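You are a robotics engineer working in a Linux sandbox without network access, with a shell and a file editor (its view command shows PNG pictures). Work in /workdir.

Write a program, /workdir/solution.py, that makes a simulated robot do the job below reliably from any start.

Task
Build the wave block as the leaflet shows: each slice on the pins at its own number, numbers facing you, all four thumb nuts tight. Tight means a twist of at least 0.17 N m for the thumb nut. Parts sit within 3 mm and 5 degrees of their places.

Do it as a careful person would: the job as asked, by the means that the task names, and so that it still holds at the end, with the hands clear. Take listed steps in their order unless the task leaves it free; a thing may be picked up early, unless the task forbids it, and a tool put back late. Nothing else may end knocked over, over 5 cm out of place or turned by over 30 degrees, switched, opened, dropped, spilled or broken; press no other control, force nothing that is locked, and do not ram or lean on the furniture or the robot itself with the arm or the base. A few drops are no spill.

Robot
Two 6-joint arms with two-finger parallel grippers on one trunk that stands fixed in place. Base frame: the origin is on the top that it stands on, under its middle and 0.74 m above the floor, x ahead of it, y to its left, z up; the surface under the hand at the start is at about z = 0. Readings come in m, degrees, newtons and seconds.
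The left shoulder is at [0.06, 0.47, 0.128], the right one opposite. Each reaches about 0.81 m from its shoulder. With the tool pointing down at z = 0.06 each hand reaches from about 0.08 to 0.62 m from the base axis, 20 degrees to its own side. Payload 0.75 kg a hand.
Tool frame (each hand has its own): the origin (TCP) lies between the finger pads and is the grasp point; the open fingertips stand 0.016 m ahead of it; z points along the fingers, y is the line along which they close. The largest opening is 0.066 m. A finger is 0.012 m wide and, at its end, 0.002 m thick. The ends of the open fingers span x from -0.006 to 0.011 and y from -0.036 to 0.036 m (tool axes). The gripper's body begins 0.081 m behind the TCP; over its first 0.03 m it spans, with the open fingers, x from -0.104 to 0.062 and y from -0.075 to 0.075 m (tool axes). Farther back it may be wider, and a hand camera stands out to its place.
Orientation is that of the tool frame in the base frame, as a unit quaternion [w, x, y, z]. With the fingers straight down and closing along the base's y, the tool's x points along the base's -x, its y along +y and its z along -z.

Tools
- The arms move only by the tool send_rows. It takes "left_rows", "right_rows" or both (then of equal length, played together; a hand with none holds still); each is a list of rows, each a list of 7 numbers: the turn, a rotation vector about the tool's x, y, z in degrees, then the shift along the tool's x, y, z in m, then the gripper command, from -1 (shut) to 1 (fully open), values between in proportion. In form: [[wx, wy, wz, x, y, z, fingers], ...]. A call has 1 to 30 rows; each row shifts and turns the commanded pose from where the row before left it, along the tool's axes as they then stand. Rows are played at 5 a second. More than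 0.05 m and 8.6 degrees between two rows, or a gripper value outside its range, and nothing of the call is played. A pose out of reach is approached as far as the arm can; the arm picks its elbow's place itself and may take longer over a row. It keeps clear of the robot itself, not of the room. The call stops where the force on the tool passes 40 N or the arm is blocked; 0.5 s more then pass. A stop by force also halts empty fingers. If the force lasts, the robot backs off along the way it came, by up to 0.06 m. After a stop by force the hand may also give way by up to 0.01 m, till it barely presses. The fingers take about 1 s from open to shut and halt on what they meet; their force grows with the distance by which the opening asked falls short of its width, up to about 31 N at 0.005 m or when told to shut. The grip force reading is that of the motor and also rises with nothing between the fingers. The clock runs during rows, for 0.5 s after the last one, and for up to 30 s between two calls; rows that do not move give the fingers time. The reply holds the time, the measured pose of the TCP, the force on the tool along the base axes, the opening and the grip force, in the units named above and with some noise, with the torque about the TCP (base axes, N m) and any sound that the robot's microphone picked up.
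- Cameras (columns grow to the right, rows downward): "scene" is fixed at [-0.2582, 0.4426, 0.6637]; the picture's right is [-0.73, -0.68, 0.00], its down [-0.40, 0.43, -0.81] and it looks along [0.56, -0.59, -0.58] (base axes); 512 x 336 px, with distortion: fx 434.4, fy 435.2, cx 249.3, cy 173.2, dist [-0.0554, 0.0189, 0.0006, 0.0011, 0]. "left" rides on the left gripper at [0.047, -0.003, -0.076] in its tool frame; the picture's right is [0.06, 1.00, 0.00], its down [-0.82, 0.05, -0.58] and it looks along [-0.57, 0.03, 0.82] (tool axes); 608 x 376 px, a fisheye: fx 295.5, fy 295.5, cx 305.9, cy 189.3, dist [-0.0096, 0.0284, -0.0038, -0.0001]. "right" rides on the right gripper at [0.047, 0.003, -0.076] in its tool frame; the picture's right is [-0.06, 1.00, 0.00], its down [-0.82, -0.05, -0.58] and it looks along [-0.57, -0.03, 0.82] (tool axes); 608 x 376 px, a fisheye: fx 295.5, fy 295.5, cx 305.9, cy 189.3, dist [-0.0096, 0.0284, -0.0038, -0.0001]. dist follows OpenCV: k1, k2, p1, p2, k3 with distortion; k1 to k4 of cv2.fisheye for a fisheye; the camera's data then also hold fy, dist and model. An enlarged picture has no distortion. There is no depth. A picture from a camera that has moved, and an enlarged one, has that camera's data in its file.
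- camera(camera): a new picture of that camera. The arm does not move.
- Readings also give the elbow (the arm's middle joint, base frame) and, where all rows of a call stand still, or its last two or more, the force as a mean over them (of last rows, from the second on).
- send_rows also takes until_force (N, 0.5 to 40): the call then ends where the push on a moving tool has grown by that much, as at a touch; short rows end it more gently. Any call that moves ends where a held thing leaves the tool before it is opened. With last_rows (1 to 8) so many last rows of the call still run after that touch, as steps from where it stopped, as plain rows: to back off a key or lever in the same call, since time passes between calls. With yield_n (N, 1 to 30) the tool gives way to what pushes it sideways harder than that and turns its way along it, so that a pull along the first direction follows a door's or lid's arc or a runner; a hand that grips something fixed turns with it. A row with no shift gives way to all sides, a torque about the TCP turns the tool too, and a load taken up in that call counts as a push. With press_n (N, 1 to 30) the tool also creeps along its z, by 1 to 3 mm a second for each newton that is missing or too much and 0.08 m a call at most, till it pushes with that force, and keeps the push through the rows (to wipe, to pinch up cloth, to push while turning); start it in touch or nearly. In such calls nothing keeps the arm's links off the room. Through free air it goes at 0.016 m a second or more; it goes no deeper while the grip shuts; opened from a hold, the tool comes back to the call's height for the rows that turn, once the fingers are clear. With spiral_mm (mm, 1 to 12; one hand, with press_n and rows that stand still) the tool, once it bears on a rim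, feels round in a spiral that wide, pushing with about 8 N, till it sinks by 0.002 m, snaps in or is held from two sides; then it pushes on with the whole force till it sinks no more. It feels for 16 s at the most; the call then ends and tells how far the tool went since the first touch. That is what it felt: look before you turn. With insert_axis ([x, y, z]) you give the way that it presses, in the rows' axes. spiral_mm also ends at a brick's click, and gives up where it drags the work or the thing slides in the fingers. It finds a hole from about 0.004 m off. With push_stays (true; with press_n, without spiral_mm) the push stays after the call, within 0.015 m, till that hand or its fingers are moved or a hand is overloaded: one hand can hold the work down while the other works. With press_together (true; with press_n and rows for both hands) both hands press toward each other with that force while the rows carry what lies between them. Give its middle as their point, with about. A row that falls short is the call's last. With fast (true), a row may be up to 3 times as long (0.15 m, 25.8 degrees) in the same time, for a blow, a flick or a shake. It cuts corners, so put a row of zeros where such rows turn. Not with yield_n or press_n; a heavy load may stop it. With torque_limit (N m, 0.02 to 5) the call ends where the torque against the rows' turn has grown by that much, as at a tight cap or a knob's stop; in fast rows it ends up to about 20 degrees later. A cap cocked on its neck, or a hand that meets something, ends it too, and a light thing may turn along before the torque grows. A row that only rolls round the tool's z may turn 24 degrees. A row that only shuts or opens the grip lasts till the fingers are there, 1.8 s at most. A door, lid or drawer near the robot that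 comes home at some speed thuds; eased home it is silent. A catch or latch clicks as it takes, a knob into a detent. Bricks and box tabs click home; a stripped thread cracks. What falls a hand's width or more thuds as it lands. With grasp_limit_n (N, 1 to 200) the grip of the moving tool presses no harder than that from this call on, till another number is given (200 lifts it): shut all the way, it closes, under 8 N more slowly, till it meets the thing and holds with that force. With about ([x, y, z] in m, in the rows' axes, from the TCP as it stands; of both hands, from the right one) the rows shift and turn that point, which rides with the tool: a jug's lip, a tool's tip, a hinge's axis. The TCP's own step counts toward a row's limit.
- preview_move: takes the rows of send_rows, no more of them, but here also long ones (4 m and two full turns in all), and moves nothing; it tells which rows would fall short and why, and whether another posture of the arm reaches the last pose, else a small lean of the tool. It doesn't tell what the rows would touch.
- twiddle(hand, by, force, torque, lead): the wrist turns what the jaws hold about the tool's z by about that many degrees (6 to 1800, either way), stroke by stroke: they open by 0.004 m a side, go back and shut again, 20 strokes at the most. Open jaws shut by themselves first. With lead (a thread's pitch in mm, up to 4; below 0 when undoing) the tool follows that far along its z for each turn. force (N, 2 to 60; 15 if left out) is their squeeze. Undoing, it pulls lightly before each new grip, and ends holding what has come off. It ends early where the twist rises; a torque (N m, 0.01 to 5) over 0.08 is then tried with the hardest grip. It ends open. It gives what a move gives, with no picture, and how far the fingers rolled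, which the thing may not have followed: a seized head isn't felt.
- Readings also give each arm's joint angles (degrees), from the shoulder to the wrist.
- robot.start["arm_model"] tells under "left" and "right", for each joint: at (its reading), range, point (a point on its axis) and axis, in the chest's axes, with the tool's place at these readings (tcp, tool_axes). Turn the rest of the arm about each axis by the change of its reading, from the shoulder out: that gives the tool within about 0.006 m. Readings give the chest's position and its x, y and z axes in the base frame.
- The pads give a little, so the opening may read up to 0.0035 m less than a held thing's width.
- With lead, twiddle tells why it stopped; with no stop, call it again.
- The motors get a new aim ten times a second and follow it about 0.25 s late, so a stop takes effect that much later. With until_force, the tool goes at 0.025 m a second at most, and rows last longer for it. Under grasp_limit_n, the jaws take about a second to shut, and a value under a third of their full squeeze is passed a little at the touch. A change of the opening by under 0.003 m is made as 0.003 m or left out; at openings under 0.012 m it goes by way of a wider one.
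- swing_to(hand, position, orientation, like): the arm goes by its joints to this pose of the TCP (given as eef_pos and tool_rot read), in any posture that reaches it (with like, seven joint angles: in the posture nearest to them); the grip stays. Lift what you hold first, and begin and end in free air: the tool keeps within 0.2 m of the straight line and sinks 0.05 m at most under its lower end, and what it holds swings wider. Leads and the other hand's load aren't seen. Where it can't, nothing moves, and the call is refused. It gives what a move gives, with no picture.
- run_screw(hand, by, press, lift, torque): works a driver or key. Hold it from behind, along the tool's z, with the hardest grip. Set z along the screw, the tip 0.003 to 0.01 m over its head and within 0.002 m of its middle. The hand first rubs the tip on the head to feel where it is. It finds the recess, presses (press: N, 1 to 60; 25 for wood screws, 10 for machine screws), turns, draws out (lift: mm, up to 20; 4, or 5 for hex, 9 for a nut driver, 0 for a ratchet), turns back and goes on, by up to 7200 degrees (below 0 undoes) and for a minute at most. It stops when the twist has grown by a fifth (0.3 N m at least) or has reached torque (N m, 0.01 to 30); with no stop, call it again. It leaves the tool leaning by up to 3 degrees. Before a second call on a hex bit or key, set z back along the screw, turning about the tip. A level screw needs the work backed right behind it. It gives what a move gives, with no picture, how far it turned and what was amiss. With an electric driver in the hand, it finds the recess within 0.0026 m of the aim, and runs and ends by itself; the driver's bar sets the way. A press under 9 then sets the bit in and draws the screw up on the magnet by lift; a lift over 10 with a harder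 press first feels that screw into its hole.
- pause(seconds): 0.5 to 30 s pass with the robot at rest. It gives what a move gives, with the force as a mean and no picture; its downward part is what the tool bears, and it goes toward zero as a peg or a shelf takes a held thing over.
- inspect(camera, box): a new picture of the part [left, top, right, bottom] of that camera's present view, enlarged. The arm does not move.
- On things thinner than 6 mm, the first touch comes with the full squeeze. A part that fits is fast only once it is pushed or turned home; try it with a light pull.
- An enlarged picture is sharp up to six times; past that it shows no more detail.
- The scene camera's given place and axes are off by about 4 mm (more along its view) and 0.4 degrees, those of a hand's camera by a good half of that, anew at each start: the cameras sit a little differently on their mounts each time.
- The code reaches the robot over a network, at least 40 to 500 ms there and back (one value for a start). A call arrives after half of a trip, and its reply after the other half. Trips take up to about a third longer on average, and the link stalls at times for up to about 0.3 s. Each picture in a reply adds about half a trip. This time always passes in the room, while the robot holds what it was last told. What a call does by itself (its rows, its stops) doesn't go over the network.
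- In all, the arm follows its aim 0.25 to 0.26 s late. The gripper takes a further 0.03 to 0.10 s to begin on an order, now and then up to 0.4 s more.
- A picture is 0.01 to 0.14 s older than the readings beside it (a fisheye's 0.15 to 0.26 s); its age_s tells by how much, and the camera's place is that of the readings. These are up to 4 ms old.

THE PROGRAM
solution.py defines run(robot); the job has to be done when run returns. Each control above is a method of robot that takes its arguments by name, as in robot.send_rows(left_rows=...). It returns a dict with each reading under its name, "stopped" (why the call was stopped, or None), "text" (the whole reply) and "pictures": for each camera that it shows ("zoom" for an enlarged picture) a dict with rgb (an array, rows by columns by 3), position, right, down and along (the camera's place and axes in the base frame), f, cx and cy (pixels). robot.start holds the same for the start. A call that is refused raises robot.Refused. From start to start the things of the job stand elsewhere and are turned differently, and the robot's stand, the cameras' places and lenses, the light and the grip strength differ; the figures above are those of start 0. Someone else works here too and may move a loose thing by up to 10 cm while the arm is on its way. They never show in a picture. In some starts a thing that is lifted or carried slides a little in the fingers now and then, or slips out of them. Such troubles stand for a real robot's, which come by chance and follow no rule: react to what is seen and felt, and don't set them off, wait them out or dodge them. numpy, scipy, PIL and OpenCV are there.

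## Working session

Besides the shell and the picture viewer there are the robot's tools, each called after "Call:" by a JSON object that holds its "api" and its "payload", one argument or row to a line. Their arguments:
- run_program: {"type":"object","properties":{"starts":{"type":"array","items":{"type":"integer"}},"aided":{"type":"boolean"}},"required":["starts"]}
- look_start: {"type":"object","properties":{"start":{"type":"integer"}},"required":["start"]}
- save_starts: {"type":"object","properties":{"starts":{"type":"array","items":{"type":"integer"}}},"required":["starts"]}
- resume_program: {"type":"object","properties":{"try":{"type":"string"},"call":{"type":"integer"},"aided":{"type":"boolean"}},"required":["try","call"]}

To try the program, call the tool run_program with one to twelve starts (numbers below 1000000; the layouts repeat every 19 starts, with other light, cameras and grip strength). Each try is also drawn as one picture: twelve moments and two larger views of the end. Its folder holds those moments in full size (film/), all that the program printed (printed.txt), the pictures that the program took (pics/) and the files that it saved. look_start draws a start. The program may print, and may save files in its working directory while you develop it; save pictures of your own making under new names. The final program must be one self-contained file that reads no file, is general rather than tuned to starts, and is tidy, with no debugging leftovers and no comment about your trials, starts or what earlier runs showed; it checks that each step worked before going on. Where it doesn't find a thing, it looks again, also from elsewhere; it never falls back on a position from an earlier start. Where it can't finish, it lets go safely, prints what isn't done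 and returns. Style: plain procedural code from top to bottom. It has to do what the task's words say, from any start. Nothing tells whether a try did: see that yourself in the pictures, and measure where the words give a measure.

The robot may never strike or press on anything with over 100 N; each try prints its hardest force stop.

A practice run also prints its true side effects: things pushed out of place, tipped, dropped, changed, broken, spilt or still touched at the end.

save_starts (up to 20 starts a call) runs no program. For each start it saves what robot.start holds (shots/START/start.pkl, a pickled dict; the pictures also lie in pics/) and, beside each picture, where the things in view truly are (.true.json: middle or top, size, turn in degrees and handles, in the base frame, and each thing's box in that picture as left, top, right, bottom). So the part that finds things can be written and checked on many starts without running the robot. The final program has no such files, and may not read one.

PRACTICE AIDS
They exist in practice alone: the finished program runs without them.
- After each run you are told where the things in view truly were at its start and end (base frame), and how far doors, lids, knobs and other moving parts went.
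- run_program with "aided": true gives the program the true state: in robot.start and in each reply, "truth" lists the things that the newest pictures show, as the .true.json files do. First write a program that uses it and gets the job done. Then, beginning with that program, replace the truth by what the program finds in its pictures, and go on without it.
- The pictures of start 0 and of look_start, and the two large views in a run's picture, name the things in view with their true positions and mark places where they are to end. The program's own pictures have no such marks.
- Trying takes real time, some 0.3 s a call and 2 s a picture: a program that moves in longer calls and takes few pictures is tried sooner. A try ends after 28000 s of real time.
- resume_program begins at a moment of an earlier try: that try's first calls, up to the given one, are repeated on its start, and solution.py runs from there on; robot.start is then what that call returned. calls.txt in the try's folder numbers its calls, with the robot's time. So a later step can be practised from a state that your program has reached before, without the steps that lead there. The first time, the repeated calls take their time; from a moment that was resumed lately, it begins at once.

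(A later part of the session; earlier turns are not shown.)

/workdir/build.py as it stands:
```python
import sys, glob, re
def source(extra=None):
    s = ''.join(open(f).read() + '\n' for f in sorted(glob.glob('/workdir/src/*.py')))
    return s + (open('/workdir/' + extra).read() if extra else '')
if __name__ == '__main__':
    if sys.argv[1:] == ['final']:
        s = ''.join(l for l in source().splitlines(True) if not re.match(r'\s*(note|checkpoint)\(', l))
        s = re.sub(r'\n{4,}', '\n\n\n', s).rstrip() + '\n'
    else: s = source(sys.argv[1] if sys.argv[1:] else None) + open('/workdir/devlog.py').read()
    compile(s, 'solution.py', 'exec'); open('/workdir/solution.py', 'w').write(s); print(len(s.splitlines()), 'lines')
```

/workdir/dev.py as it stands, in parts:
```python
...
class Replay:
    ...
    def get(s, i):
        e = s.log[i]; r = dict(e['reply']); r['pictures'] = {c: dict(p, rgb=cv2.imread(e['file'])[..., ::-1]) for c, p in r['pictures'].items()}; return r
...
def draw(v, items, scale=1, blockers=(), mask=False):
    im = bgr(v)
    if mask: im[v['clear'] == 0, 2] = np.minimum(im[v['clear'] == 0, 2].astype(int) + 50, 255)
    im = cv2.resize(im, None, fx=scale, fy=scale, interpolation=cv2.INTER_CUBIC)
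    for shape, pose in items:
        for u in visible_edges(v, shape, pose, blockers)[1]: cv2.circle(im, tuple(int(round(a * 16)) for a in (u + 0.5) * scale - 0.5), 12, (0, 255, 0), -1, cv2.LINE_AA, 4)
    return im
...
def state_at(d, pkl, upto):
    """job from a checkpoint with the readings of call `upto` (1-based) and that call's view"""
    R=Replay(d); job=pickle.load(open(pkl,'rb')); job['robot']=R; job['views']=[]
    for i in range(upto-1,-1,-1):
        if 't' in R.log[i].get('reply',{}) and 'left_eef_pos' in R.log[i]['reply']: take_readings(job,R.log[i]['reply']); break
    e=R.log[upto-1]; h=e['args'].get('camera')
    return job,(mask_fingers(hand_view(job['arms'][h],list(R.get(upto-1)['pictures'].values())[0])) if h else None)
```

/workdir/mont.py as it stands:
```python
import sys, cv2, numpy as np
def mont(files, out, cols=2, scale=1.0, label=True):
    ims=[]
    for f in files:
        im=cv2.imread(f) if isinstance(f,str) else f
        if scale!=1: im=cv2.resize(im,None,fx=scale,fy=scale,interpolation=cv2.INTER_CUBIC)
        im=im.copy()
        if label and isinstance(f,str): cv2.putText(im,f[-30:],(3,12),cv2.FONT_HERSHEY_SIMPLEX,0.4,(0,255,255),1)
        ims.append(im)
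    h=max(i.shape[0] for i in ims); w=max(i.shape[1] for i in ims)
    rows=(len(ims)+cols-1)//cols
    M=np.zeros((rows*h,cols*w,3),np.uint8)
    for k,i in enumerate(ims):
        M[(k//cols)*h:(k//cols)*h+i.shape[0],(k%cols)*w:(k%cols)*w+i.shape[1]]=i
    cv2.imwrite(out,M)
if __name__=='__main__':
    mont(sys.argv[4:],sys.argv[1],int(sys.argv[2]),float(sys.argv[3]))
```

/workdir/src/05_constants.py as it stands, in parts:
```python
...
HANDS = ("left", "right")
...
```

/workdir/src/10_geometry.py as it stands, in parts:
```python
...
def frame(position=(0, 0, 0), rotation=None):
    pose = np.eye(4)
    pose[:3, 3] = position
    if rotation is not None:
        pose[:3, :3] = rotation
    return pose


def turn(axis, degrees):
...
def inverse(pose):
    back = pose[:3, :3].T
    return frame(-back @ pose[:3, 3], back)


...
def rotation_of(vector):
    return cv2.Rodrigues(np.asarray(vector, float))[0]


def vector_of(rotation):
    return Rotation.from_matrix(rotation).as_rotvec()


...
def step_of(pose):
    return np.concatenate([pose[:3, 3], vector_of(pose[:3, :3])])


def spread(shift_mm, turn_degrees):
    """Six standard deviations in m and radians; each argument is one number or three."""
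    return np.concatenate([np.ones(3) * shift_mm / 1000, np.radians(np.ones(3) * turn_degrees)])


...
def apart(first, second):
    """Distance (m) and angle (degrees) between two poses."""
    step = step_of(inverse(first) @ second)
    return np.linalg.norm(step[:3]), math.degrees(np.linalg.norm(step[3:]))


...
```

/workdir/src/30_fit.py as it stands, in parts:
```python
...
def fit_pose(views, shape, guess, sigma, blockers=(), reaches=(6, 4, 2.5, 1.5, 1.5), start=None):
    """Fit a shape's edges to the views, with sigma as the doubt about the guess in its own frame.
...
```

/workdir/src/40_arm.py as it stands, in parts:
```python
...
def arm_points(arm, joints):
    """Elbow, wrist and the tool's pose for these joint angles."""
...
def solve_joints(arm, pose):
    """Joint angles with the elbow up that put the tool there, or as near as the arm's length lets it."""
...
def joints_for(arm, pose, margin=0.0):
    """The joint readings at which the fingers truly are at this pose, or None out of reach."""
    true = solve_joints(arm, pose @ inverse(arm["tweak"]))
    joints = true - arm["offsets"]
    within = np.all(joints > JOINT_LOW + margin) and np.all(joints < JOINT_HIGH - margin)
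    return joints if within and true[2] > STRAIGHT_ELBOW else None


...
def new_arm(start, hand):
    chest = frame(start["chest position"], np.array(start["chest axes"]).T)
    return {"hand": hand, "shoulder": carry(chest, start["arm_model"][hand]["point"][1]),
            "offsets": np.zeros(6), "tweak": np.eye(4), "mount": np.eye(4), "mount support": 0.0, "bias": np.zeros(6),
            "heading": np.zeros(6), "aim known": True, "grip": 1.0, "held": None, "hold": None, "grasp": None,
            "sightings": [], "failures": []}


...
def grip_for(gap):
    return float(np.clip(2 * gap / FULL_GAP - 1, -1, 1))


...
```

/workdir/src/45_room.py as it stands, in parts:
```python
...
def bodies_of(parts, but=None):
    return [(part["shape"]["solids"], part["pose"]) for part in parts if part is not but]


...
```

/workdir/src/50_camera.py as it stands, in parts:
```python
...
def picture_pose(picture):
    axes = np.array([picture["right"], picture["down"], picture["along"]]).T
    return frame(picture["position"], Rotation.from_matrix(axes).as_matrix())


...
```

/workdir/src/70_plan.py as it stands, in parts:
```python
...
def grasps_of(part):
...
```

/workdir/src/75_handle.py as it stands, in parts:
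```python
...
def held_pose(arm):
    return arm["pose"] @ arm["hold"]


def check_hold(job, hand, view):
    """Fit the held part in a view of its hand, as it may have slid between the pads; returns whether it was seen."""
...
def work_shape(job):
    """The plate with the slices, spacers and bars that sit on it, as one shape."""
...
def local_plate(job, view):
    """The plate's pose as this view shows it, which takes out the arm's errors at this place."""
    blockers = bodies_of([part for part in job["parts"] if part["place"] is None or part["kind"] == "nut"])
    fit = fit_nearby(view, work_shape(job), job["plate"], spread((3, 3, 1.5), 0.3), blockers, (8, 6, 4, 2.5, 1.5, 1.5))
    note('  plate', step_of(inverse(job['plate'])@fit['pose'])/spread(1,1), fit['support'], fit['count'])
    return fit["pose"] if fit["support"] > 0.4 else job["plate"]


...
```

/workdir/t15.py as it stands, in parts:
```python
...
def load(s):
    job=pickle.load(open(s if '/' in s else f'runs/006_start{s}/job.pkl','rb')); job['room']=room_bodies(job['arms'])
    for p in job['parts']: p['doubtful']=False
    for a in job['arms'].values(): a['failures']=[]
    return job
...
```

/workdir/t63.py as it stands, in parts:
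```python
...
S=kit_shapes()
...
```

View /workdir/runs/033_start207/film.png

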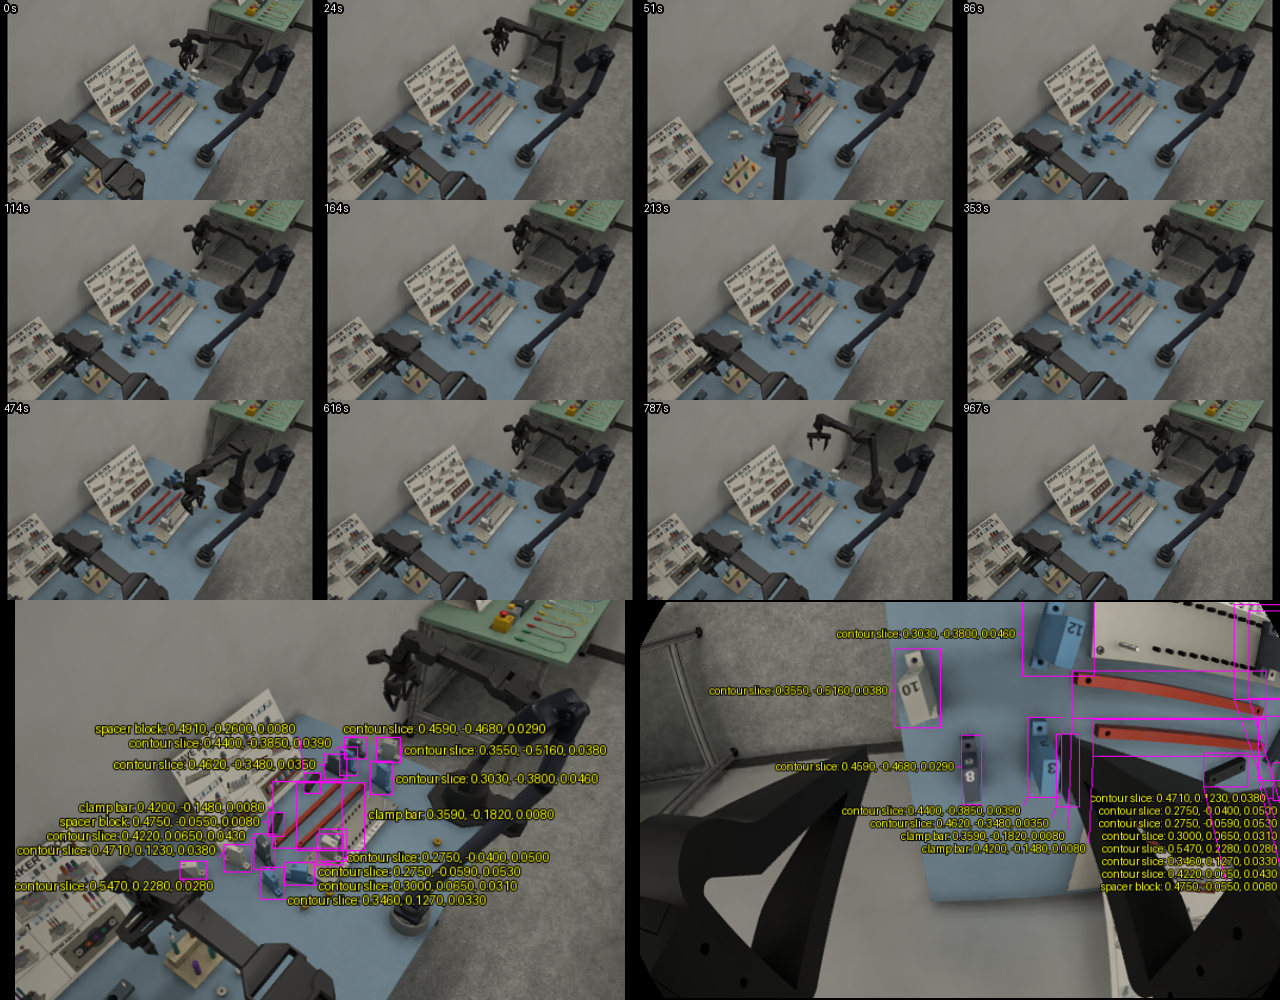

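```bash
cd /workdir && cat > t66.py <<'E'
exec(open('dev.py').read())
d='runs/033_start207'
job,v=state_at(d,d+'/job_slice0_75.pkl',87)
part=[p for p in job['parts'] if p['number']==2][0]
arm=job['arms']['left']; g=[g for g in grasps_of(part) if g['seats'] and g['lean']==0][0]
arm.update(held=part,grasp=g,hold=inverse(g['pose'])); part['pose']=held_pose(arm)
check_hold(job,'left',v)
P=local_plate(job,v)
W=work_shape(job); bl=bodies_of([part])
print(joints_for(arm,arm['pose']), arm['offsets'])
blockers = bodies_of([p for p in job["parts"] if p["place"] is None or p["kind"] == "nut"])
for st in [(0,0,0),(-2,-2,0),(-4,-2,-3),(-2,-2,3)]:
    for sz in (1.5,0.5):
        f=fit_pose([v],W,job['plate'],spread((3,3,sz),0.3),blockers,(8,6,4,2.5,1.5,1.5),start=job['plate']@frame(np.array(st)/1000))
        print(st,sz,step_of(inverse(job['plate'])@f['pose'])/spread(1,1),round(f['support'],3),f['count'], np.sqrt(np.diag(np.linalg.inv(f['weight']+np.diag(spread((3,3,sz),0.3)**-2.))))/spread(1,1))
cv2.imwrite('v/m.png',np.vstack([draw(v,[(W,P)],2,bl),draw(v,[(W,job['plate']@frame((-.002,-.002,0)))],2,bl)]))
E
python3 t66.py; grep -h "  plate" runs/033_*/notes.txt runs/030_*/notes.txt | sed 's/.*plate \[//; s/\]//' | awk '{print $1,$2,$3,$7,$8}' > o1.txt; python3 -c "
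import numpy as np
a=np.loadtxt('o1.txt'); print(len(a)); print(np.percentile(a,[0,0.5,2,10,50,90,98,99.5,100],axis=0).round(2)); print(a[np.abs(a[:,2])>3.5])"
```

```text
[0]   hold [-0.51  0.08  0.24 -0.2  -0.14 -0.01] 0.70 99 [0 0 0]
[0]   plate [-6.48 -3.57 -6.21 -0.02 -0.12 -0.06] 0.72 126
[ -67.27   52.85   32.44   -3.14   92.99 -159.03] [-1.15  1.05 -1.16  3.18  1.44  1.11]
(0, 0, 0) 1.5 [-1.08 -0.48  0.2  -0.01  0.07  0.22] 0.254 124 [0.17 0.38 0.71 0.29 0.28 0.2 ]
(0, 0, 0) 0.5 [-1.03 -0.56  0.02 -0.01  0.07  0.22] 0.253 124 [0.17 0.32 0.43 0.28 0.27 0.19]
(-2, -2, 0) 1.5 [-1.11 -0.44  0.25 -0.02  0.07  0.22] 0.258 124 [0.17 0.38 0.7  0.29 0.28 0.2 ]
(-2, -2, 0) 0.5 [-1.04 -0.55  0.04 -0.02  0.08  0.21] 0.248 124 [0.17 0.32 0.43 0.28 0.27 0.19]
(-4, -2, -3) 1.5 [-6.48 -3.57 -6.22 -0.04 -0.13 -0.06] 0.728 126 [0.1  0.12 0.37 0.25 0.27 0.1 ]
(-4, -2, -3) 0.5 [-6.51 -2.69 -0.47  0.17 -0.14  0.29] 0.388 121 [0.11 0.24 0.39 0.27 0.27 0.16]
(-2, -2, 3) 1.5 [-1.08 -0.48  0.15 -0.01  0.07  0.23] 0.256 124 [0.17 0.38 0.7  0.29 0.28 0.2 ]
(-2, -2, 3) 0.5 [-1.05 -0.56  0.03 -0.01  0.07  0.21] 0.251 124 [0.17 0.32 0.43 0.28 0.27 0.19]
1106
[[-6.4800e+00 -3.5700e+00 -6.2100e+00  3.7000e-01  6.9000e+01]
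 [-1.5800e+00 -2.3200e+00 -1.5500e+00  5.1000e-01  7.6580e+01]
 [-1.2700e+00 -1.9000e+00 -1.2000e+00  5.5000e-01  8.7000e+01]
 [-9.3000e-01 -1.4200e+00 -7.2000e-01  5.9000e-01  1.2250e+02]
 [-9.0000e-02 -6.3000e-01  1.0000e-02  6.7000e-01  3.5800e+02]
 [ 8.2000e-01  4.0000e-01  5.6000e-01  7.8000e-01  6.5450e+02]
 [ 1.6600e+00  8.1000e-01  9.5000e-01  8.4000e-01  7.9590e+02]
 [ 2.1200e+00  1.0800e+00  1.2300e+00  8.6000e-01  8.7895e+02]
 [ 3.2900e+00  1.4700e+00  1.8000e+00  8.9000e-01  8.9400e+02]]
[[ -6.48  -3.57  -6.21   0.72 126.  ]]
```

View /workdir/v/m.png

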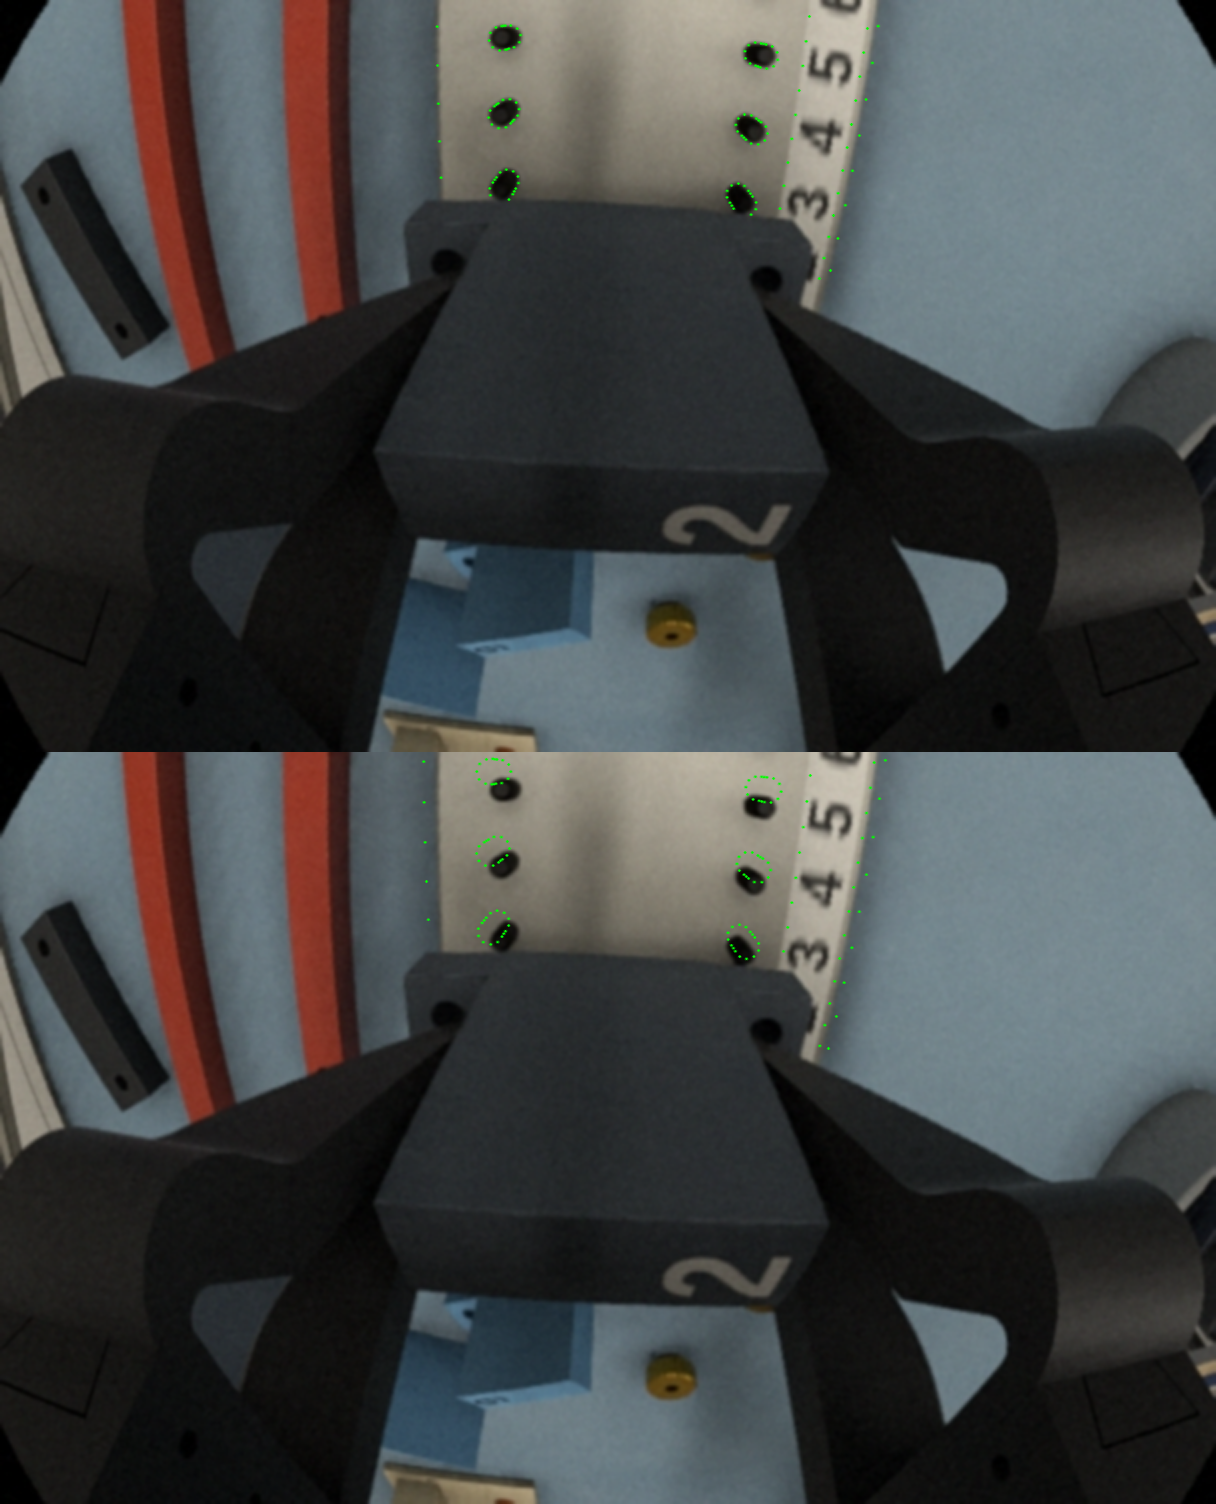

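```bash
cd /workdir && cat > t67.py <<'E'
import pickle,sys,numpy as np
np.set_printoptions(precision=4,suppress=True,linewidth=200)
L=pickle.load(open(sys.argv[1]+'/log.pkl','rb'))['log']; h=sys.argv[4]
for i in range(int(sys.argv[2])-1,int(sys.argv[3])):
    e=L[i]; r=e['reply']; a=e['args']
    print(i+1,e['call'],{k:(len(v) if isinstance(v,list) else v) for k,v in a.items()},r.get('t'),r.get(h+'_eef_pos'),r.get(h+'_wrist_force'),r.get(h+'_joint angles'),r.get('stopped'),[(np.array(p['position']),p.get('age_s')) for p in r['pictures'].values()])
    if h+'_rows' in a: print('      last rows',np.array(a[h+'_rows'])[-4:,:6].round(4).tolist())
E
python3 t67.py runs/033_start207 84 97 left; grep -n "^\[8[4-9]\]" runs/033_start207/notes.txt
```

```text
84 send_rows {'left_rows': 1} 124.9 [0.3357, 0.2015, 0.0429] [5.6, -3.3, 4.0] [43.0, 13.4, 0.0, 109.6, 2.8, 55.4, 147.0] None []
      last rows [[0.0, 0.0, 0.0, 0.0, 0.0, 0.0]]
85 send_rows {'left_rows': 16} 128.7 [0.2657, -0.0487, 0.1702] [-4.1, 12.1, -3.4] [67.4, 50.7, 0.0, 20.3, 3.0, 107.8, 159.6] None []
      last rows [[-0.1776, -0.0817, 1.6733, 0.0259, 0.0189, 0.0052], [-0.1661, -0.0976, 1.6727, 0.0221, 0.0216, 0.0075], [-0.1535, -0.1127, 1.6713, 0.0179, 0.024, 0.0096], [0.0, 0.0, 0.0, 0.0, 0.0, 0.0]]
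86 send_rows {'left_rows': 5} 130.3 [0.2737, -0.0691, 0.0868] [7.5, -19.8, 1.5] [67.3, 52.6, 0.0, 32.9, 3.1, 92.7, 159.0] None []
      last rows [[0.366, 0.7361, -0.1236, 0.0104, -0.0047, 0.0218], [0.6035, 1.754, -0.3146, -0.0007, 0.0007, -0.0026], [-0.0082, 0.0053, -0.1582, -0.0006, -0.0005, 0.014], [0.0, 0.0, 0.0, 0.0, 0.0, 0.0]]
87 camera {'camera': 'left'} None None None None None [(array([ 0.2812, -0.1121,  0.1644]), 0.177)]
88 send_rows {'left_rows': 5} 132.2 [0.2696, -0.0559, 0.0733] [8.7, -21.0, -0.3] [67.2, 46.7, 0.0, 46.6, 3.0, 84.5, 158.8] None []
      last rows [[0.0235, -0.1433, -0.1487, -0.0041, 0.0008, 0.004], [0.0265, -0.1443, -0.1376, -0.0041, 0.0008, 0.004], [0.0288, -0.1451, -0.1298, -0.0041, 0.0008, 0.004], [0.0, 0.0, 0.0, 0.0, 0.0, 0.0]]
89 send_rows {'left_rows': 3} 133.4 [0.27, -0.0559, 0.072] [-0.2, -1.3, 4.2] [67.2, 46.7, 0.0, 46.9, 2.8, 84.2, 159.0] None []
      last rows [[-0.9871, -2.5734, -0.2284, -0.0045, 0.0007, 0.0273], [-0.1001, -0.4195, -0.1683, -0.0013, -0.0, 0.003], [0.0, 0.0, 0.0, 0.0, 0.0, 0.0]]
90 send_rows {'left_rows': 5} 135.0 [0.2708, -0.0563, 0.0627] [5.0, -13.4, 6.7] [67.2, 46.8, 0.0, 48.5, 2.8, 82.2, 159.1] None []
      last rows [[-0.0811, -0.2218, -0.0522, -0.0007, 0.0, 0.0034], [-0.0804, -0.2202, -0.0519, -0.0007, 0.0, 0.0034], [-0.067, -0.1844, -0.05, -0.0006, 0.0, 0.003], [-0.0545, -0.1507, -0.0483, -0.0005, 0.0, 0.0027]]
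91 send_rows {'left_rows': 3, 'press_n': 8, 'spiral_mm': 4.0, 'insert_axis': 3} 152.5 [0.2707, -0.059, 0.0569] [10.6, -9.1, 11.5] [67.7, 49.2, 0.0, 45.0, 1.8, 84.5, 159.9] None []
      last rows [[0.0, 0.0, 0.0, 0.0, 0.0, 0.0], [0.0, 0.0, 0.0, 0.0, 0.0, 0.0], [0.0, 0.0, 0.0, 0.0, 0.0, 0.0]]
92 send_rows {'left_rows': 2} 153.4 [0.2708, -0.0589, 0.0564] [8.4, -6.6, 26.1] [67.7, 48.8, 0.0, 46.0, 1.8, 83.7, 159.9] None []
      last rows [[-0.5081, -1.4483, -0.0979, -0.0031, 0.0006, 0.0189], [0.003, -0.0012, -0.0307, -0.0001, -0.0001, 0.0039]]
93 camera {'camera': 'left'} None None None None None [(array([ 0.2779, -0.1028,  0.1334]), 0.194)]
94 send_rows {'left_rows': 1} 154.9 [0.2707, -0.0588, 0.0566] [7.3, 0.2, 9.0] [67.7, 48.6, 0.0, 46.2, 1.8, 83.5, 159.9] None []
      last rows [[0.7338, 1.857, 0.1386, 0.0026, -0.0005, -0.0223]]
95 send_rows {'left_rows': 1} 156.4 [0.2672, -0.0586, 0.0543] [7.2, -3.5, 5.9] [67.9, 48.7, 0.0, 46.6, 1.9, 83.4, 159.3] None []
      last rows [[0.0, 0.0, 0.0, 0.0, 0.0, 0.0]]
96 send_rows {'left_rows': 5} 158.0 [0.2589, -0.058, 0.0949] [-3.5, 17.2, -3.9] [68.5, 49.7, 0.0, 37.0, 2.5, 94.1, 158.5] None []
      last rows [[-0.0007, -0.0003, 0.2269, 0.0004, 0.0004, -0.02], [-0.8936, -2.4433, 0.2335, -0.0012, 0.0004, -0.0003], [0.0, 0.0, 0.0, 0.0, 0.0, 0.0], [0.0, 0.0, 0.0, 0.0, 0.0, 0.0]]
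97 camera {'camera': 'left'} None None None None None [(array([ 0.266 , -0.1047,  0.1704]), 0.194)]
40:[84] gripped slice 2 left 42.80 44.00 [-0.52  0.62 -0.37 -0.25 -0.08  0.16]
41:[85]    settle 0 [-0.4   0.24 -0.68] 0.45
42:[87]   hold [ 0.03  0.08 -0.12 -0.2  -0.22 -0.01] 0.70 99 [0 0 0]
43:[87]   plate [-6.48 -3.57 -6.21 -0.02 -0.12 -0.06] 0.72 126
44:[88]   off [  2.42  -0.25 -21.06   0.22   0.82   0.3 ]
45:[89]   off [  2.41  -0.66 -19.78   0.3    0.74   0.14]
```

```bash
cd /workdir && cat > t68.py <<'E'
exec(open('dev.py').read())
out=[]
for d in sorted(glob.glob('runs/033_*')+glob.glob('runs/030_*')):
    P=pickle.load(open(d+'/log.pkl','rb')); L=P['log']; S=P['start']
    def rd(r,h):
        w,x,y,z=r[h+'_tool_rot']; return frame(r[h+'_eef_pos'],Rotation.from_quat([x,y,z,w]).as_matrix())
    cam={h:inverse(rd(S,h))@picture_pose(S['pictures'][h]) for h in HANDS}; last=S
    for i,e in enumerate(L):
        r=e.get('reply',{})
        if e['call']=='camera' and e['args']['camera'] in HANDS:
            h=e['args']['camera']; p=picture_pose(r['pictures'][h]); q=rd(last,h)@cam[h]
            out.append((np.linalg.norm((p-q)[:3,3])*1000,apart(p,q)[1],d[5:],i+1,h,((p-q)[:3,3]*1000).round(1)))
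            if d.endswith('207') and i+1 in (87,93,97): print(out[-1])
        elif 'left_eef_pos' in r: last=r
print(np.percentile([o[0] for o in out],[50,90,99,99.9,100]))
for o in sorted(out,key=lambda o:-o[0])[:12]: print(o)
E
python3 t68.py; python3 - <<'E'
import pickle
L=pickle.load(open('/workdir/runs/033_start207/log.pkl','rb'))['log']
print(L[86]['reply'])
print(L[85]['reply']['text'])
E
sed -n 84,90p runs/033_start207/calls.txt
```

```text
(np.float64(1.0028277551593197), 0.08673595364986664, '033_start207', 87, 'left', array([ 0.6, -0.8,  0.1]))
(np.float64(1.4628770260230701), 0.1525114987966677, '033_start207', 93, 'left', array([ 1.2, -0.9, -0.1]))
(np.float64(1.4302151860751007), 0.08357309177708111, '033_start207', 97, 'left', array([ 1.1, -0.9,  0. ]))
[1.28 1.9  2.41 2.82 3.09]
(np.float64(3.0949447098736957), 0.2683320138617601, '033_start213', 165, 'right', array([-2.8, -1.2, -0.1]))
(np.float64(3.030292261233003), 0.30174881862530367, '033_start213', 743, 'right', array([-2.6, -1.5, -0.7]))
(np.float64(2.9571670395050536), 0.27976435869536137, '033_start213', 162, 'right', array([-2.7, -1.2,  0.2]))
(np.float64(2.8732640877334), 0.1496121147982793, '033_start212', 135, 'right', array([-0.3,  2.9, -0.1]))
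(np.float64(2.8131110993765587), 0.2606924280302371, '033_start213', 235, 'right', array([-1.8, -2.1,  0.4]))
(np.float64(2.7736895137736552), 0.20576497908597027, '033_start217', 466, 'right', array([ 1.7, -1.3, -1.8]))
(np.float64(2.7679816635444374), 0.11111844078729317, '033_start212', 219, 'right', array([-0.4,  2.7, -0.3]))
(np.float64(2.714471047841848), 0.2353178583502732, '033_start213', 231, 'right', array([-2. , -1.8, -0.1]))
(np.float64(2.702037652770811), 0.1246124611865802, '030_start184', 772, 'right', array([-1.1,  2.5, -0.1]))
(np.float64(2.6860485660078184), 0.28144929807319674, '033_start213', 549, 'right', array([-2.7,  0.3,  0.3]))
(np.float64(2.668933328556612), 0.1818178868092785, '030_start199', 246, 'right', array([2.2, 0. , 1.5]))
(np.float64(2.665470137774555), 0.13645841402869877, '033_start211', 965, 'right', array([2.6, 0.2, 0.2]))
{'stopped': None, 'text': 'taken', 'taken': '', 'pictures': {'left': {'position': array([ 0.2812, -0.1121,  0.1644]), 'right': array([-0.9954, -0.0862,  0.0418]), 'down': array([-0.0504,  0.8416,  0.5376]), 'along': array([-0.0815,  0.5331, -0.8422]), 'f': 295.5, 'cx': 305.9, 'cy': 189.3, 'fy': 295.5, 'dist': array([-0.0096,  0.0284, -0.0038, -0.0001]), 'model': 'fisheye', 'age_s': 0.177}}}
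p: 0.0428
left_grasp_force: 33.3
left_joint angles: [67.3, 52.6, 0.0, 32.9, 3.1, 92.7, 159.0]
left_elbow: [0.166, 0.2171, 0.263]
right_eef_pos: [0.3234, -0.4692, 0.2694]
right_tool_rot: [0.011, 0.02, 1.0, 0.004]
right_wrist_force: [2.2, -0.3, 1.0]
right_torque: [-0.01, -0.06, 0.03]
right_finger_gap: 0.0498
right_grasp_force: 0.1
right_joint angles: [-0.2, -18.5, 0.0, 101.3, 0.5, 96.0, 2.1]
right_elbow: [0.0211, -0.4701, 0.4311]
left joints allow a turn about the tool's z of: [330.0, -10.0]
chest position: [-0.0001, 0.0001, 0.1281]
chest axes: [[1.0, 0.0, 0.0], [0.0, 1.0, 0.0], [0.0, 0.0, 1.0]]
84 124.9 s send_rows
85 128.7 s send_rows
86 130.3 s send_rows
87 130.3 s camera
88 132.2 s send_rows
89 133.4 s send_rows
90 135.0 s send_rows
```

```bash
cd /workdir && cat > t69.py <<'E'
import glob,pickle,numpy as np,re
np.set_printoptions(precision=1,suppress=True,linewidth=200)
rows=[];sp=[];pl=[]
for d in sorted(glob.glob('runs/033_*')+glob.glob('runs/030_*')+glob.glob('runs/029_*')):
    L=pickle.load(open(d+'/log.pkl','rb'))['log']; N=open(d+'/notes.txt').read().splitlines()
    lat=[]
    for a,b in zip(L,L[1:]):
        if a['call']==b['call']=='send_rows' and not b['reply']['stopped'] and set(b['args'])<= {'left_rows','right_rows'}:
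            n=len(list(b['args'].values())[0])
            if 2<n<6: lat.append(b['reply']['t']-a['reply']['t']-0.2*n-0.5)
    lat=np.percentile(lat,30); zs=[]
    for k,l in enumerate(N):
        m=re.match(r'\[(\d+)\]   plate \[(.*)\]',l)
        if m and 'hold' in N[k-1]:
            v=np.array(m.group(2).split(),float); c=int(m.group(1)); age=list(L[c-1]['reply']['pictures'].values())[0]['age_s']; zs.append((v[2],age))
        m=re.match(r'\[(\d+)\]   down',l)
        if m:
            c=int(m.group(1)); spiral=any('spiral' in x for x in N[k-2:k])
            for h in ('left','right'):
                if h+'_rows' not in L[c-1]['args']: continue
                j=c
                while not (L[j]['call']=='send_rows' and h+'_rows' in L[j]['args'] and len(L[j]['args'][h+'_rows'])>3): j+=1
                r0,r1=L[c-1]['reply'],L[j]['reply']; p0,p1=np.array(r0[h+'_eef_pos']),np.array(r1[h+'_eef_pos'])
                u=p0[:2]-(0.06,0.47 if h=='left' else -0.47); u/=np.linalg.norm(u); t=np.array([-u[1],u[0]])
                rows.append((abs((p1-p0)[:2]@t)*1000,(p1-p0)[:2]@u*1000,np.array(r0[h+'_wrist_force'])[:2]@t,spiral,d[5:],c,h))
    zs=np.array(zs); pl.append((lat,zs[:,1].mean(),zs[:,0].mean(),zs[:,0].std(),zs[:,0].min(),d[5:]))
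    for i,e in enumerate(L):
        if 'spiral_mm' in e['args']:
            h=[k for k in e['args'] if k.endswith('_rows')][0][:-5]; r=e['reply']; p0=np.array(r[h+'_eef_pos'])
            u=p0[:2]-(0.06,0.47 if h=='left' else -0.47); u/=np.linalg.norm(u); t=np.array([-u[1],u[0]]); f=np.array(r[h+'_wrist_force'])
            sp.append((d[5:],i+1,h,e['args']['press_n'],round(r[h+'_finger_gap']*1000),str(r['stopped'])[28:70],round(f[:2]@t,1),round(f[:2]@u,1),f[2]))
for p in sorted(pl)[:14]: print('lat %.2f age %.2f z mean %.2f sd %.2f min %.2f %s'%p)
print(len(rows),np.percentile([r[0] for r in rows],[50,90,99,100]))
for r in sorted(rows,reverse=True)[:12]: print('tan %.1f rad %.1f ftan %.1f'%r[:3],r[3:])
print(len(sp))
for s in sp: print(*s)
E
python3 t69.py
```

```text
lat 0.10 age 0.20 z mean -0.11 sd 0.57 min -2.28 030_start195
lat 0.10 age 0.19 z mean -1.95 sd 3.02 min -6.21 033_start207
lat 0.10 age 0.20 z mean -0.06 sd 0.35 min -0.99 030_start205
lat 0.10 age 0.19 z mean 0.10 sd 0.43 min -1.00 030_start199
lat 0.10 age 0.20 z mean -0.09 sd 0.53 min -1.00 029_start187
lat 0.10 age 0.20 z mean -0.34 sd 0.52 min -2.03 033_start212
lat 0.10 age 0.21 z mean -0.06 sd 0.45 min -1.01 030_start202
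lat 0.10 age 0.21 z mean -0.01 sd 0.37 min -0.82 030_start197
lat 0.10 age 0.22 z mean 0.13 sd 0.48 min -1.85 033_start208
lat 0.20 age 0.18 z mean -0.08 sd 0.44 min -0.98 033_start214
lat 0.20 age 0.18 z mean -0.00 sd 0.53 min -0.82 033_start206
lat 0.20 age 0.23 z mean 0.00 sd 0.50 min -1.33 033_start213
lat 0.20 age 0.24 z mean -0.13 sd 0.41 min -1.10 030_start196
lat 0.20 age 0.18 z mean 0.07 sd 0.45 min -0.71 033_start209
633 [ 0.7  2.2  6.6 16.1]
tan 16.1 rad -4.6 ftan 11.5 (True, '029_start193', 249, 'right')
tan 15.4 rad -1.4 ftan 9.0 (True, '033_start211', 121, 'right')
tan 11.2 rad -3.2 ftan 5.3 (True, '033_start217', 303, 'right')
tan 10.7 rad -5.2 ftan 5.4 (True, '033_start207', 92, 'left')
tan 7.5 rad -2.5 ftan 6.8 (False, '029_start185', 493, 'right')
tan 7.1 rad -6.7 ftan -7.0 (True, '029_start185', 242, 'right')
tan 6.7 rad -2.6 ftan -9.8 (True, '030_start198', 268, 'right')
tan 6.4 rad -0.2 ftan 5.9 (False, '033_start208', 436, 'right')
tan 6.3 rad -2.1 ftan 6.9 (True, '029_start185', 321, 'right')
tan 6.0 rad -3.9 ftan 4.0 (False, '030_start199', 473, 'right')
tan 5.8 rad -1.7 ftan -2.4 (False, '033_start214', 508, 'left')
tan 5.3 rad -2.5 ftan -1.0 (False, '029_start186', 426, 'left')
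52
029_start184 286 right 8 43 ): it sank and bears again, or is held fro 0.1 -0.9 2.6
029_start184 521 left 6 21 : it sank and bears again, or is held from 0.2 -5.8 -6.4
029_start185 73 right 8 43  -2.0 -15.7 11.2
029_start185 241 right 8 43  -4.3 7.0 9.8
029_start185 320 right 8 43  7.4 0.8 9.5
029_start185 486 right 6 14  8.4 8.4 7.0
029_start185 530 left 6 21 : it sank and bears again, or is held from -0.4 -3.2 -1.4
029_start186 157 right 8 43 ): it sank and bears again, or is held fro -0.4 -2.3 1.3
029_start186 231 right 8 43 ): it sank and bears again, or is held fro -0.6 1.3 3.0
029_start186 272 right 8 43 ): it sank and bears again, or is held fro -1.0 -2.9 5.0
029_start186 380 right 8 21 ): it sank and bears again, or is held fro 1.1 -0.8 4.2
029_start190 339 right 8 43 ): it sank and bears again, or is held fro 0.4 -1.1 4.7
029_start193 248 right 8 43  12.3 -1.2 12.0
030_start184 302 right 8 43 ): it sank and bears again, or is held fro 0.5 -2.7 5.4
030_start184 363 right 8 21 ): it sank and bears again, or is held fro 1.4 4.3 2.4
030_start195 582 right 6 21 ): the force on the tool passed its limit  1.0 3.4 2.2
030_start195 789 left 6 21 : it sank and bears again, or is held from -0.5 4.1 5.7
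030_start196 459 left 6 22 : it sank and bears again, or is held from 0.6 2.7 3.9
030_start196 471 left 6 19  1.4 11.8 9.8
030_start197 95 right 8 43 ): it sank and bears again, or is held fro -0.1 -3.2 3.4
030_start197 118 right 8 43 ): it sank and bears again, or is held fro -0.6 -3.2 2.0
030_start198 267 right 8 43  -10.5 -2.2 15.6
030_start198 471 left 6 21 : it sank and bears again, or is held from 0.0 5.3 7.3
030_start199 150 right 8 43 ): it sank and bears again, or is held fro 0.3 -1.0 1.4
030_start201 534 right 6 21  -4.6 1.8 1.1
030_start201 672 left 6 22  -1.4 -3.3 5.8
030_start202 349 right 8 43 ): it sank and bears again, or is held fro -0.7 -2.7 6.5
030_start203 91 left 8 43 : it sank and bears again, or is held from -0.3 -8.3 -1.8
030_start203 668 left 6 21 : it sank and bears again, or is held from -0.5 0.4 1.4
030_start203 751 right 6 23 ): it sank and bears again, or is held fro 1.2 -1.5 -0.1
030_start204 469 left 6 14 : it sank and bears again, or is held from -0.7 -3.5 1.7
030_start204 707 left 6 22  -4.2 16.0 7.0
030_start205 187 right 8 43 ): it sank and bears again, or is held fro 0.6 -1.8 -0.5
030_start205 342 right 8 43 ): it sank and bears again, or is held fro 0.6 -1.2 2.3
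030_start205 585 left 6 21 : it sank and bears again, or is held from 0.2 -1.3 0.9
030_start205 674 right 6 21  0.2 4.8 9.1
033_start206 356 right 8 43 ): it sank and bears again, or is held fro -0.5 -1.3 5.6
033_start206 691 right 6 23 ): it sank and bears again, or is held fro 0.6 -1.1 -2.1
033_start207 91 left 8 43  6.5 12.4 11.5
033_start208 260 right 8 43 ): it sank and bears again, or is held fro 0.3 -0.4 1.2
033_start208 283 right 8 43  -3.0 -3.6 24.2
033_start209 379 right 8 43 ): it sank and bears again, or is held fro 0.5 -1.1 0.3
033_start211 71 right 8 43 ): it sank and bears again, or is held fro -0.3 3.2 4.0
033_start211 120 right 8 43  9.3 -8.0 12.3
033_start211 181 right 8 43 ): it sank and bears again, or is held fro -0.4 -1.5 2.2
033_start211 288 right 8 43 ): it sank and bears again, or is held fro -0.4 -2.2 3.1
033_start211 600 right 6 22  5.4 7.5 8.1
033_start212 91 left 8 43 : it sank and bears again, or is held from 0.1 -3.9 2.2
033_start212 777 right 6 21  -4.3 -6.0 -2.1
033_start217 94 left 8 43  3.5 16.6 9.0
033_start217 302 right 8 43  5.1 4.1 10.1
033_start217 575 left 6 21 : it sank and bears again, or is held from -0.9 3.9 6.4
```

```bash
cd /workdir && cat > t70.py <<'E'
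exec(open('dev.py').read())
def rd(r,h):
    w,x,y,z=r[h+'_tool_rot']; return frame(r[h+'_eef_pos'],Rotation.from_quat([x,y,z,w]).as_matrix())
def torques(arm,q,F,T):
    tool=arm_points(arm,q)[2]; out=[]
    for s in np.eye(6)*1e-3:
        t=arm_points(arm,q+s)[2]
        out.append(((t-tool)[:3,3]@F+vector_of(t[:3,:3]@tool[:3,:3].T)@T)/np.radians(1e-3))
    return np.array(out)
def levers(arm,joints):
    elbow, wrist, tool = arm_points(arm, joints)
    upper, fore, hand = np.diff([arm["shoulder"], elbow, wrist, tool[:3, 3]], axis=0) @ turn("z", joints[0])[:, 0]
    return np.array([0, upper + 0.7 * fore + 0.15 * hand, fore + 0.2 * hand, 0, 0, 0])
D=[]
for d in sorted(glob.glob('runs/033_*')+glob.glob('runs/030_*')):
    P=pickle.load(open(d+'/log.pkl','rb')); L=P['log']; S=P['start']
    for h in HANDS:
        arm=new_arm(S,h); cmd=rd(S,h); X=[]
        for e in L:
            a=e['args']; r=e.get('reply')
            if h+'_rows' not in a: continue
            if r['stopped'] or 'spiral_mm' in a or h+' hand out of reach' in r['text']: break
            for row in a[h+'_rows']: cmd=cmd@frame(row[3:6],rotation_of(np.radians(row[:3])))
            q=solve_joints(arm,rd(r,h))
            X.append((solve_joints(arm,cmd)-q,torques(arm,q,np.array(r[h+'_wrist_force']),np.array(r[h+'_torque'])),levers(arm,q),q))
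        X=np.array(X)
        if len(X)<40: continue
        X=X[X[:,3,2]>30]
        out=[]
        for j in range(6):
            A=np.column_stack([X[:,1,j],X[:,2,j],np.ones(len(X))]); c=np.linalg.lstsq(A,X[:,0,j],rcond=None)[0]
            out.append((c[0],c[1],np.std(X[:,0,j]-A@c),np.std(X[:,0,j]-A[:,1:]@np.linalg.lstsq(A[:,1:],X[:,0,j],rcond=None)[0])))
        out=np.array(out); D.append(out); print(d[5:],h[0],len(X),out[:,0],out[1:3,1],out[:,2])
D=np.array(D); print(np.median(D,0).T.round(3))
E
python3 t70.py | tail -40
```

```text
030_start197 r 45 [-0.18 -0.2  -0.17 -0.43  0.01 -1.02] [-2.09 -2.78] [0.18 0.9  0.38 0.47 0.37 0.34]
030_start198 l 101 [-0.07 -0.11 -0.13  0.06  0.03 -1.64] [-2.03  1.41] [0.38 1.1  0.58 0.45 0.41 0.42]
030_start198 r 136 [-0.05 -0.22 -0.16 -0.27  0.05 -1.89] [-1.73 -4.33] [0.23 0.78 0.39 0.46 0.35 0.4 ]
030_start199 l 104 [-0.18 -0.17 -0.13 -0.72 -0.   -0.27] [-3.36  9.29] [0.26 1.01 0.45 0.35 0.4  0.3 ]
030_start199 r 58 [-0.06 -0.33 -0.16 -1.26 -0.04 -4.24] [ 0.79 -1.84] [0.15 0.87 0.33 0.51 0.37 0.39]
030_start200 l 150 [ 0.01 -0.16 -0.15 -0.07  0.03 -4.51] [ 0.29 -5.04] [0.38 0.82 0.41 0.52 0.33 0.5 ]
030_start200 r 302 [-0.16 -0.26 -0.18 -0.48  0.02 -2.07] [-2.57 -2.96] [0.22 0.74 0.29 0.48 0.33 0.45]
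030_start201 l 83 [-0.17 -0.17 -0.14  0.16  0.02 -2.91] [-2.21 -2.32] [0.22 1.07 0.55 0.32 0.44 0.29]
030_start201 r 302 [-0.15 -0.27 -0.2  -0.18  0.   -3.23] [-3.51 -3.16] [0.18 0.69 0.39 0.46 0.4  0.44]
030_start202 l 152 [-0.15 -0.2  -0.13 -0.4  -0.   -3.08] [ 0.74 -4.41] [0.33 0.83 0.35 0.38 0.36 0.42]
030_start202 r 189 [-0.12 -0.27 -0.2  -0.28  0.01  0.12] [-2.78 -2.48] [0.17 0.7  0.3  0.51 0.32 0.41]
030_start203 r 344 [-0.13 -0.27 -0.2  -0.67 -0.04 -6.02] [-0.28  1.91] [0.19 0.57 0.34 0.41 0.33 0.39]
030_start204 l 81 [ 0.02 -0.15 -0.13 -0.36  0.01 -3.72] [ 0.08 -0.46] [0.41 0.95 0.54 0.57 0.41 0.5 ]
030_start204 r 388 [-0.05 -0.27 -0.17 -0.05 -0.06 -5.57] [-2.73 -4.44] [0.38 0.66 0.37 0.48 0.36 0.45]
030_start205 l 115 [-0.06 -0.14 -0.17 -0.32  0.01 -1.95] [-0.8   4.87] [0.17 0.86 0.64 0.33 0.45 0.38]
030_start205 r 96 [-0.15 -0.25 -0.19 -0.74  0.01 -1.81] [ 0.03 -2.35] [0.22 0.79 0.37 0.4  0.37 0.34]
033_start206 l 147 [-0.11 -0.18 -0.16 -0.4  -0.01 -4.21] [-0.15 -1.57] [0.32 0.74 0.38 0.5  0.36 0.49]
033_start206 r 191 [-0.04 -0.24 -0.2  -0.39 -0.   -1.6 ] [-1.49 -2.68] [0.16 0.76 0.34 0.47 0.36 0.33]
033_start207 r 85 [-0.13  0.07 -0.15 -1.09  0.07 -4.59] [-1.7  -6.58] [0.3  0.88 0.31 0.48 0.31 0.43]
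033_start208 l 155 [-0.2  -0.2  -0.11 -0.59  0.01 -4.72] [-3.59 12.03] [0.28 0.94 0.5  0.24 0.39 0.4 ]
033_start208 r 120 [-0.18 -0.24 -0.22 -0.49  0.02 -1.75] [ 1.09 -3.53] [0.25 0.76 0.3  0.51 0.3  0.45]
033_start209 l 186 [-0.04 -0.24 -0.17 -0.57  0.04 -3.12] [-3.63 -1.28] [0.33 0.77 0.45 0.47 0.35 0.5 ]
033_start209 r 185 [-0.11 -0.23 -0.17 -0.72  0.03 -0.46] [-0.9  -3.98] [0.19 0.71 0.3  0.47 0.33 0.37]
033_start210 l 145 [-0.02 -0.16 -0.14  0.1   0.01 -5.44] [-0.84 -9.95] [0.29 0.87 0.37 0.51 0.33 0.47]
033_start210 r 374 [-0.14 -0.29 -0.21 -0.38 -0.01 -2.27] [-1.23 -1.89] [0.19 0.66 0.34 0.45 0.41 0.45]
033_start211 l 121 [ 0.01 -0.2  -0.16 -0.05 -0.   -1.46] [-0.02 -1.68] [0.3  0.99 0.67 0.48 0.45 0.36]
033_start212 r 278 [-0.16 -0.29 -0.18 -0.32 -0.03 -1.79] [-0.38 -1.93] [0.18 0.7  0.29 0.32 0.31 0.33]
033_start213 l 146 [-0.13 -0.17 -0.1  -0.31 -0.03 -3.9 ] [-2.22  3.99] [0.17 0.83 0.48 0.32 0.34 0.32]
033_start213 r 369 [-0.06 -0.28 -0.19 -0.18 -0.02 -4.67] [-1.36 -3.44] [0.19 0.58 0.29 0.4  0.3  0.44]
033_start214 l 44 [ 0.03 -0.16 -0.1  -0.46 -0.03  0.33] [-1.85 -6.  ] [0.46 1.01 0.49 0.7  0.35 0.67]
033_start214 r 247 [-0.17 -0.25 -0.19 -0.46  0.07 -0.74] [-1.68 -5.83] [0.19 0.88 0.49 0.44 0.4  0.39]
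033_start215 l 136 [-0.03 -0.15 -0.15 -0.32  0.05 -4.7 ] [-0.94 -3.31] [0.29 0.8  0.46 0.49 0.38 0.44]
033_start215 r 352 [-0.14 -0.27 -0.18 -0.11 -0.03 -4.99] [-2.62  0.68] [0.16 0.62 0.29 0.45 0.26 0.43]
033_start216 l 146 [-0.09 -0.14 -0.11  0.02  0.02 -2.62] [-2.6  -2.78] [0.14 0.83 0.33 0.33 0.29 0.43]
033_start216 r 289 [-0.12 -0.27 -0.18 -0.44 -0.02 -1.48] [-2.39 -7.05] [0.19 0.72 0.35 0.41 0.32 0.4 ]
033_start217 r 157 [-0.07 -0.26 -0.16 -0.47  0.    0.02] [-0.93 -0.09] [0.18 0.73 0.26 0.49 0.3  0.43]
[[-0.11 -0.22 -0.17 -0.36  0.01 -2.62]
 [ 0.   -1.49 -2.68  0.    0.    0.  ]
 [ 0.23  0.82  0.38  0.47  0.36  0.42]
 [ 0.23  0.88  0.51  0.47  0.36  0.44]]
```

```bash
cd /workdir && cat > x15.py <<'E'
def run(robot):
    h='right'; S=robot.start
    def show(n,r): print(n,r['t'],np.round(r[h+'_eef_pos'],4),r[h+'_wrist_force'],str(r.get('stopped'))[:170])
    show('start',S); mode=open('/workdir/mode.txt').read().strip()
    if mode=='C':
        r=robot.send_rows(right_rows=[[0,0,0,0,0,0.002,-1]]*3,until_force=0.5); show('until',r)
    else:
        r=robot.swing_to(hand=h,position=list(map(float,S[h+'_eef_pos'])),orientation=list(map(float,S[h+'_tool_rot'])),like=list(map(float,S[h+'_joint angles']))); show('swing',r)
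    show('still',robot.send_rows(right_rows=[[0,0,0,0,0,0,-1]]*3))
    show('open',robot.send_rows(right_rows=[[0,0,0,0,0,0,grip_for(0.05)]]))
    show('rise',robot.send_rows(right_rows=[[0,0,0,0,0,-0.01,grip_for(0.05)]]*5))
E
echo C > mode.txt; python3 build.py x15.py
```

```text
2589 lines
```

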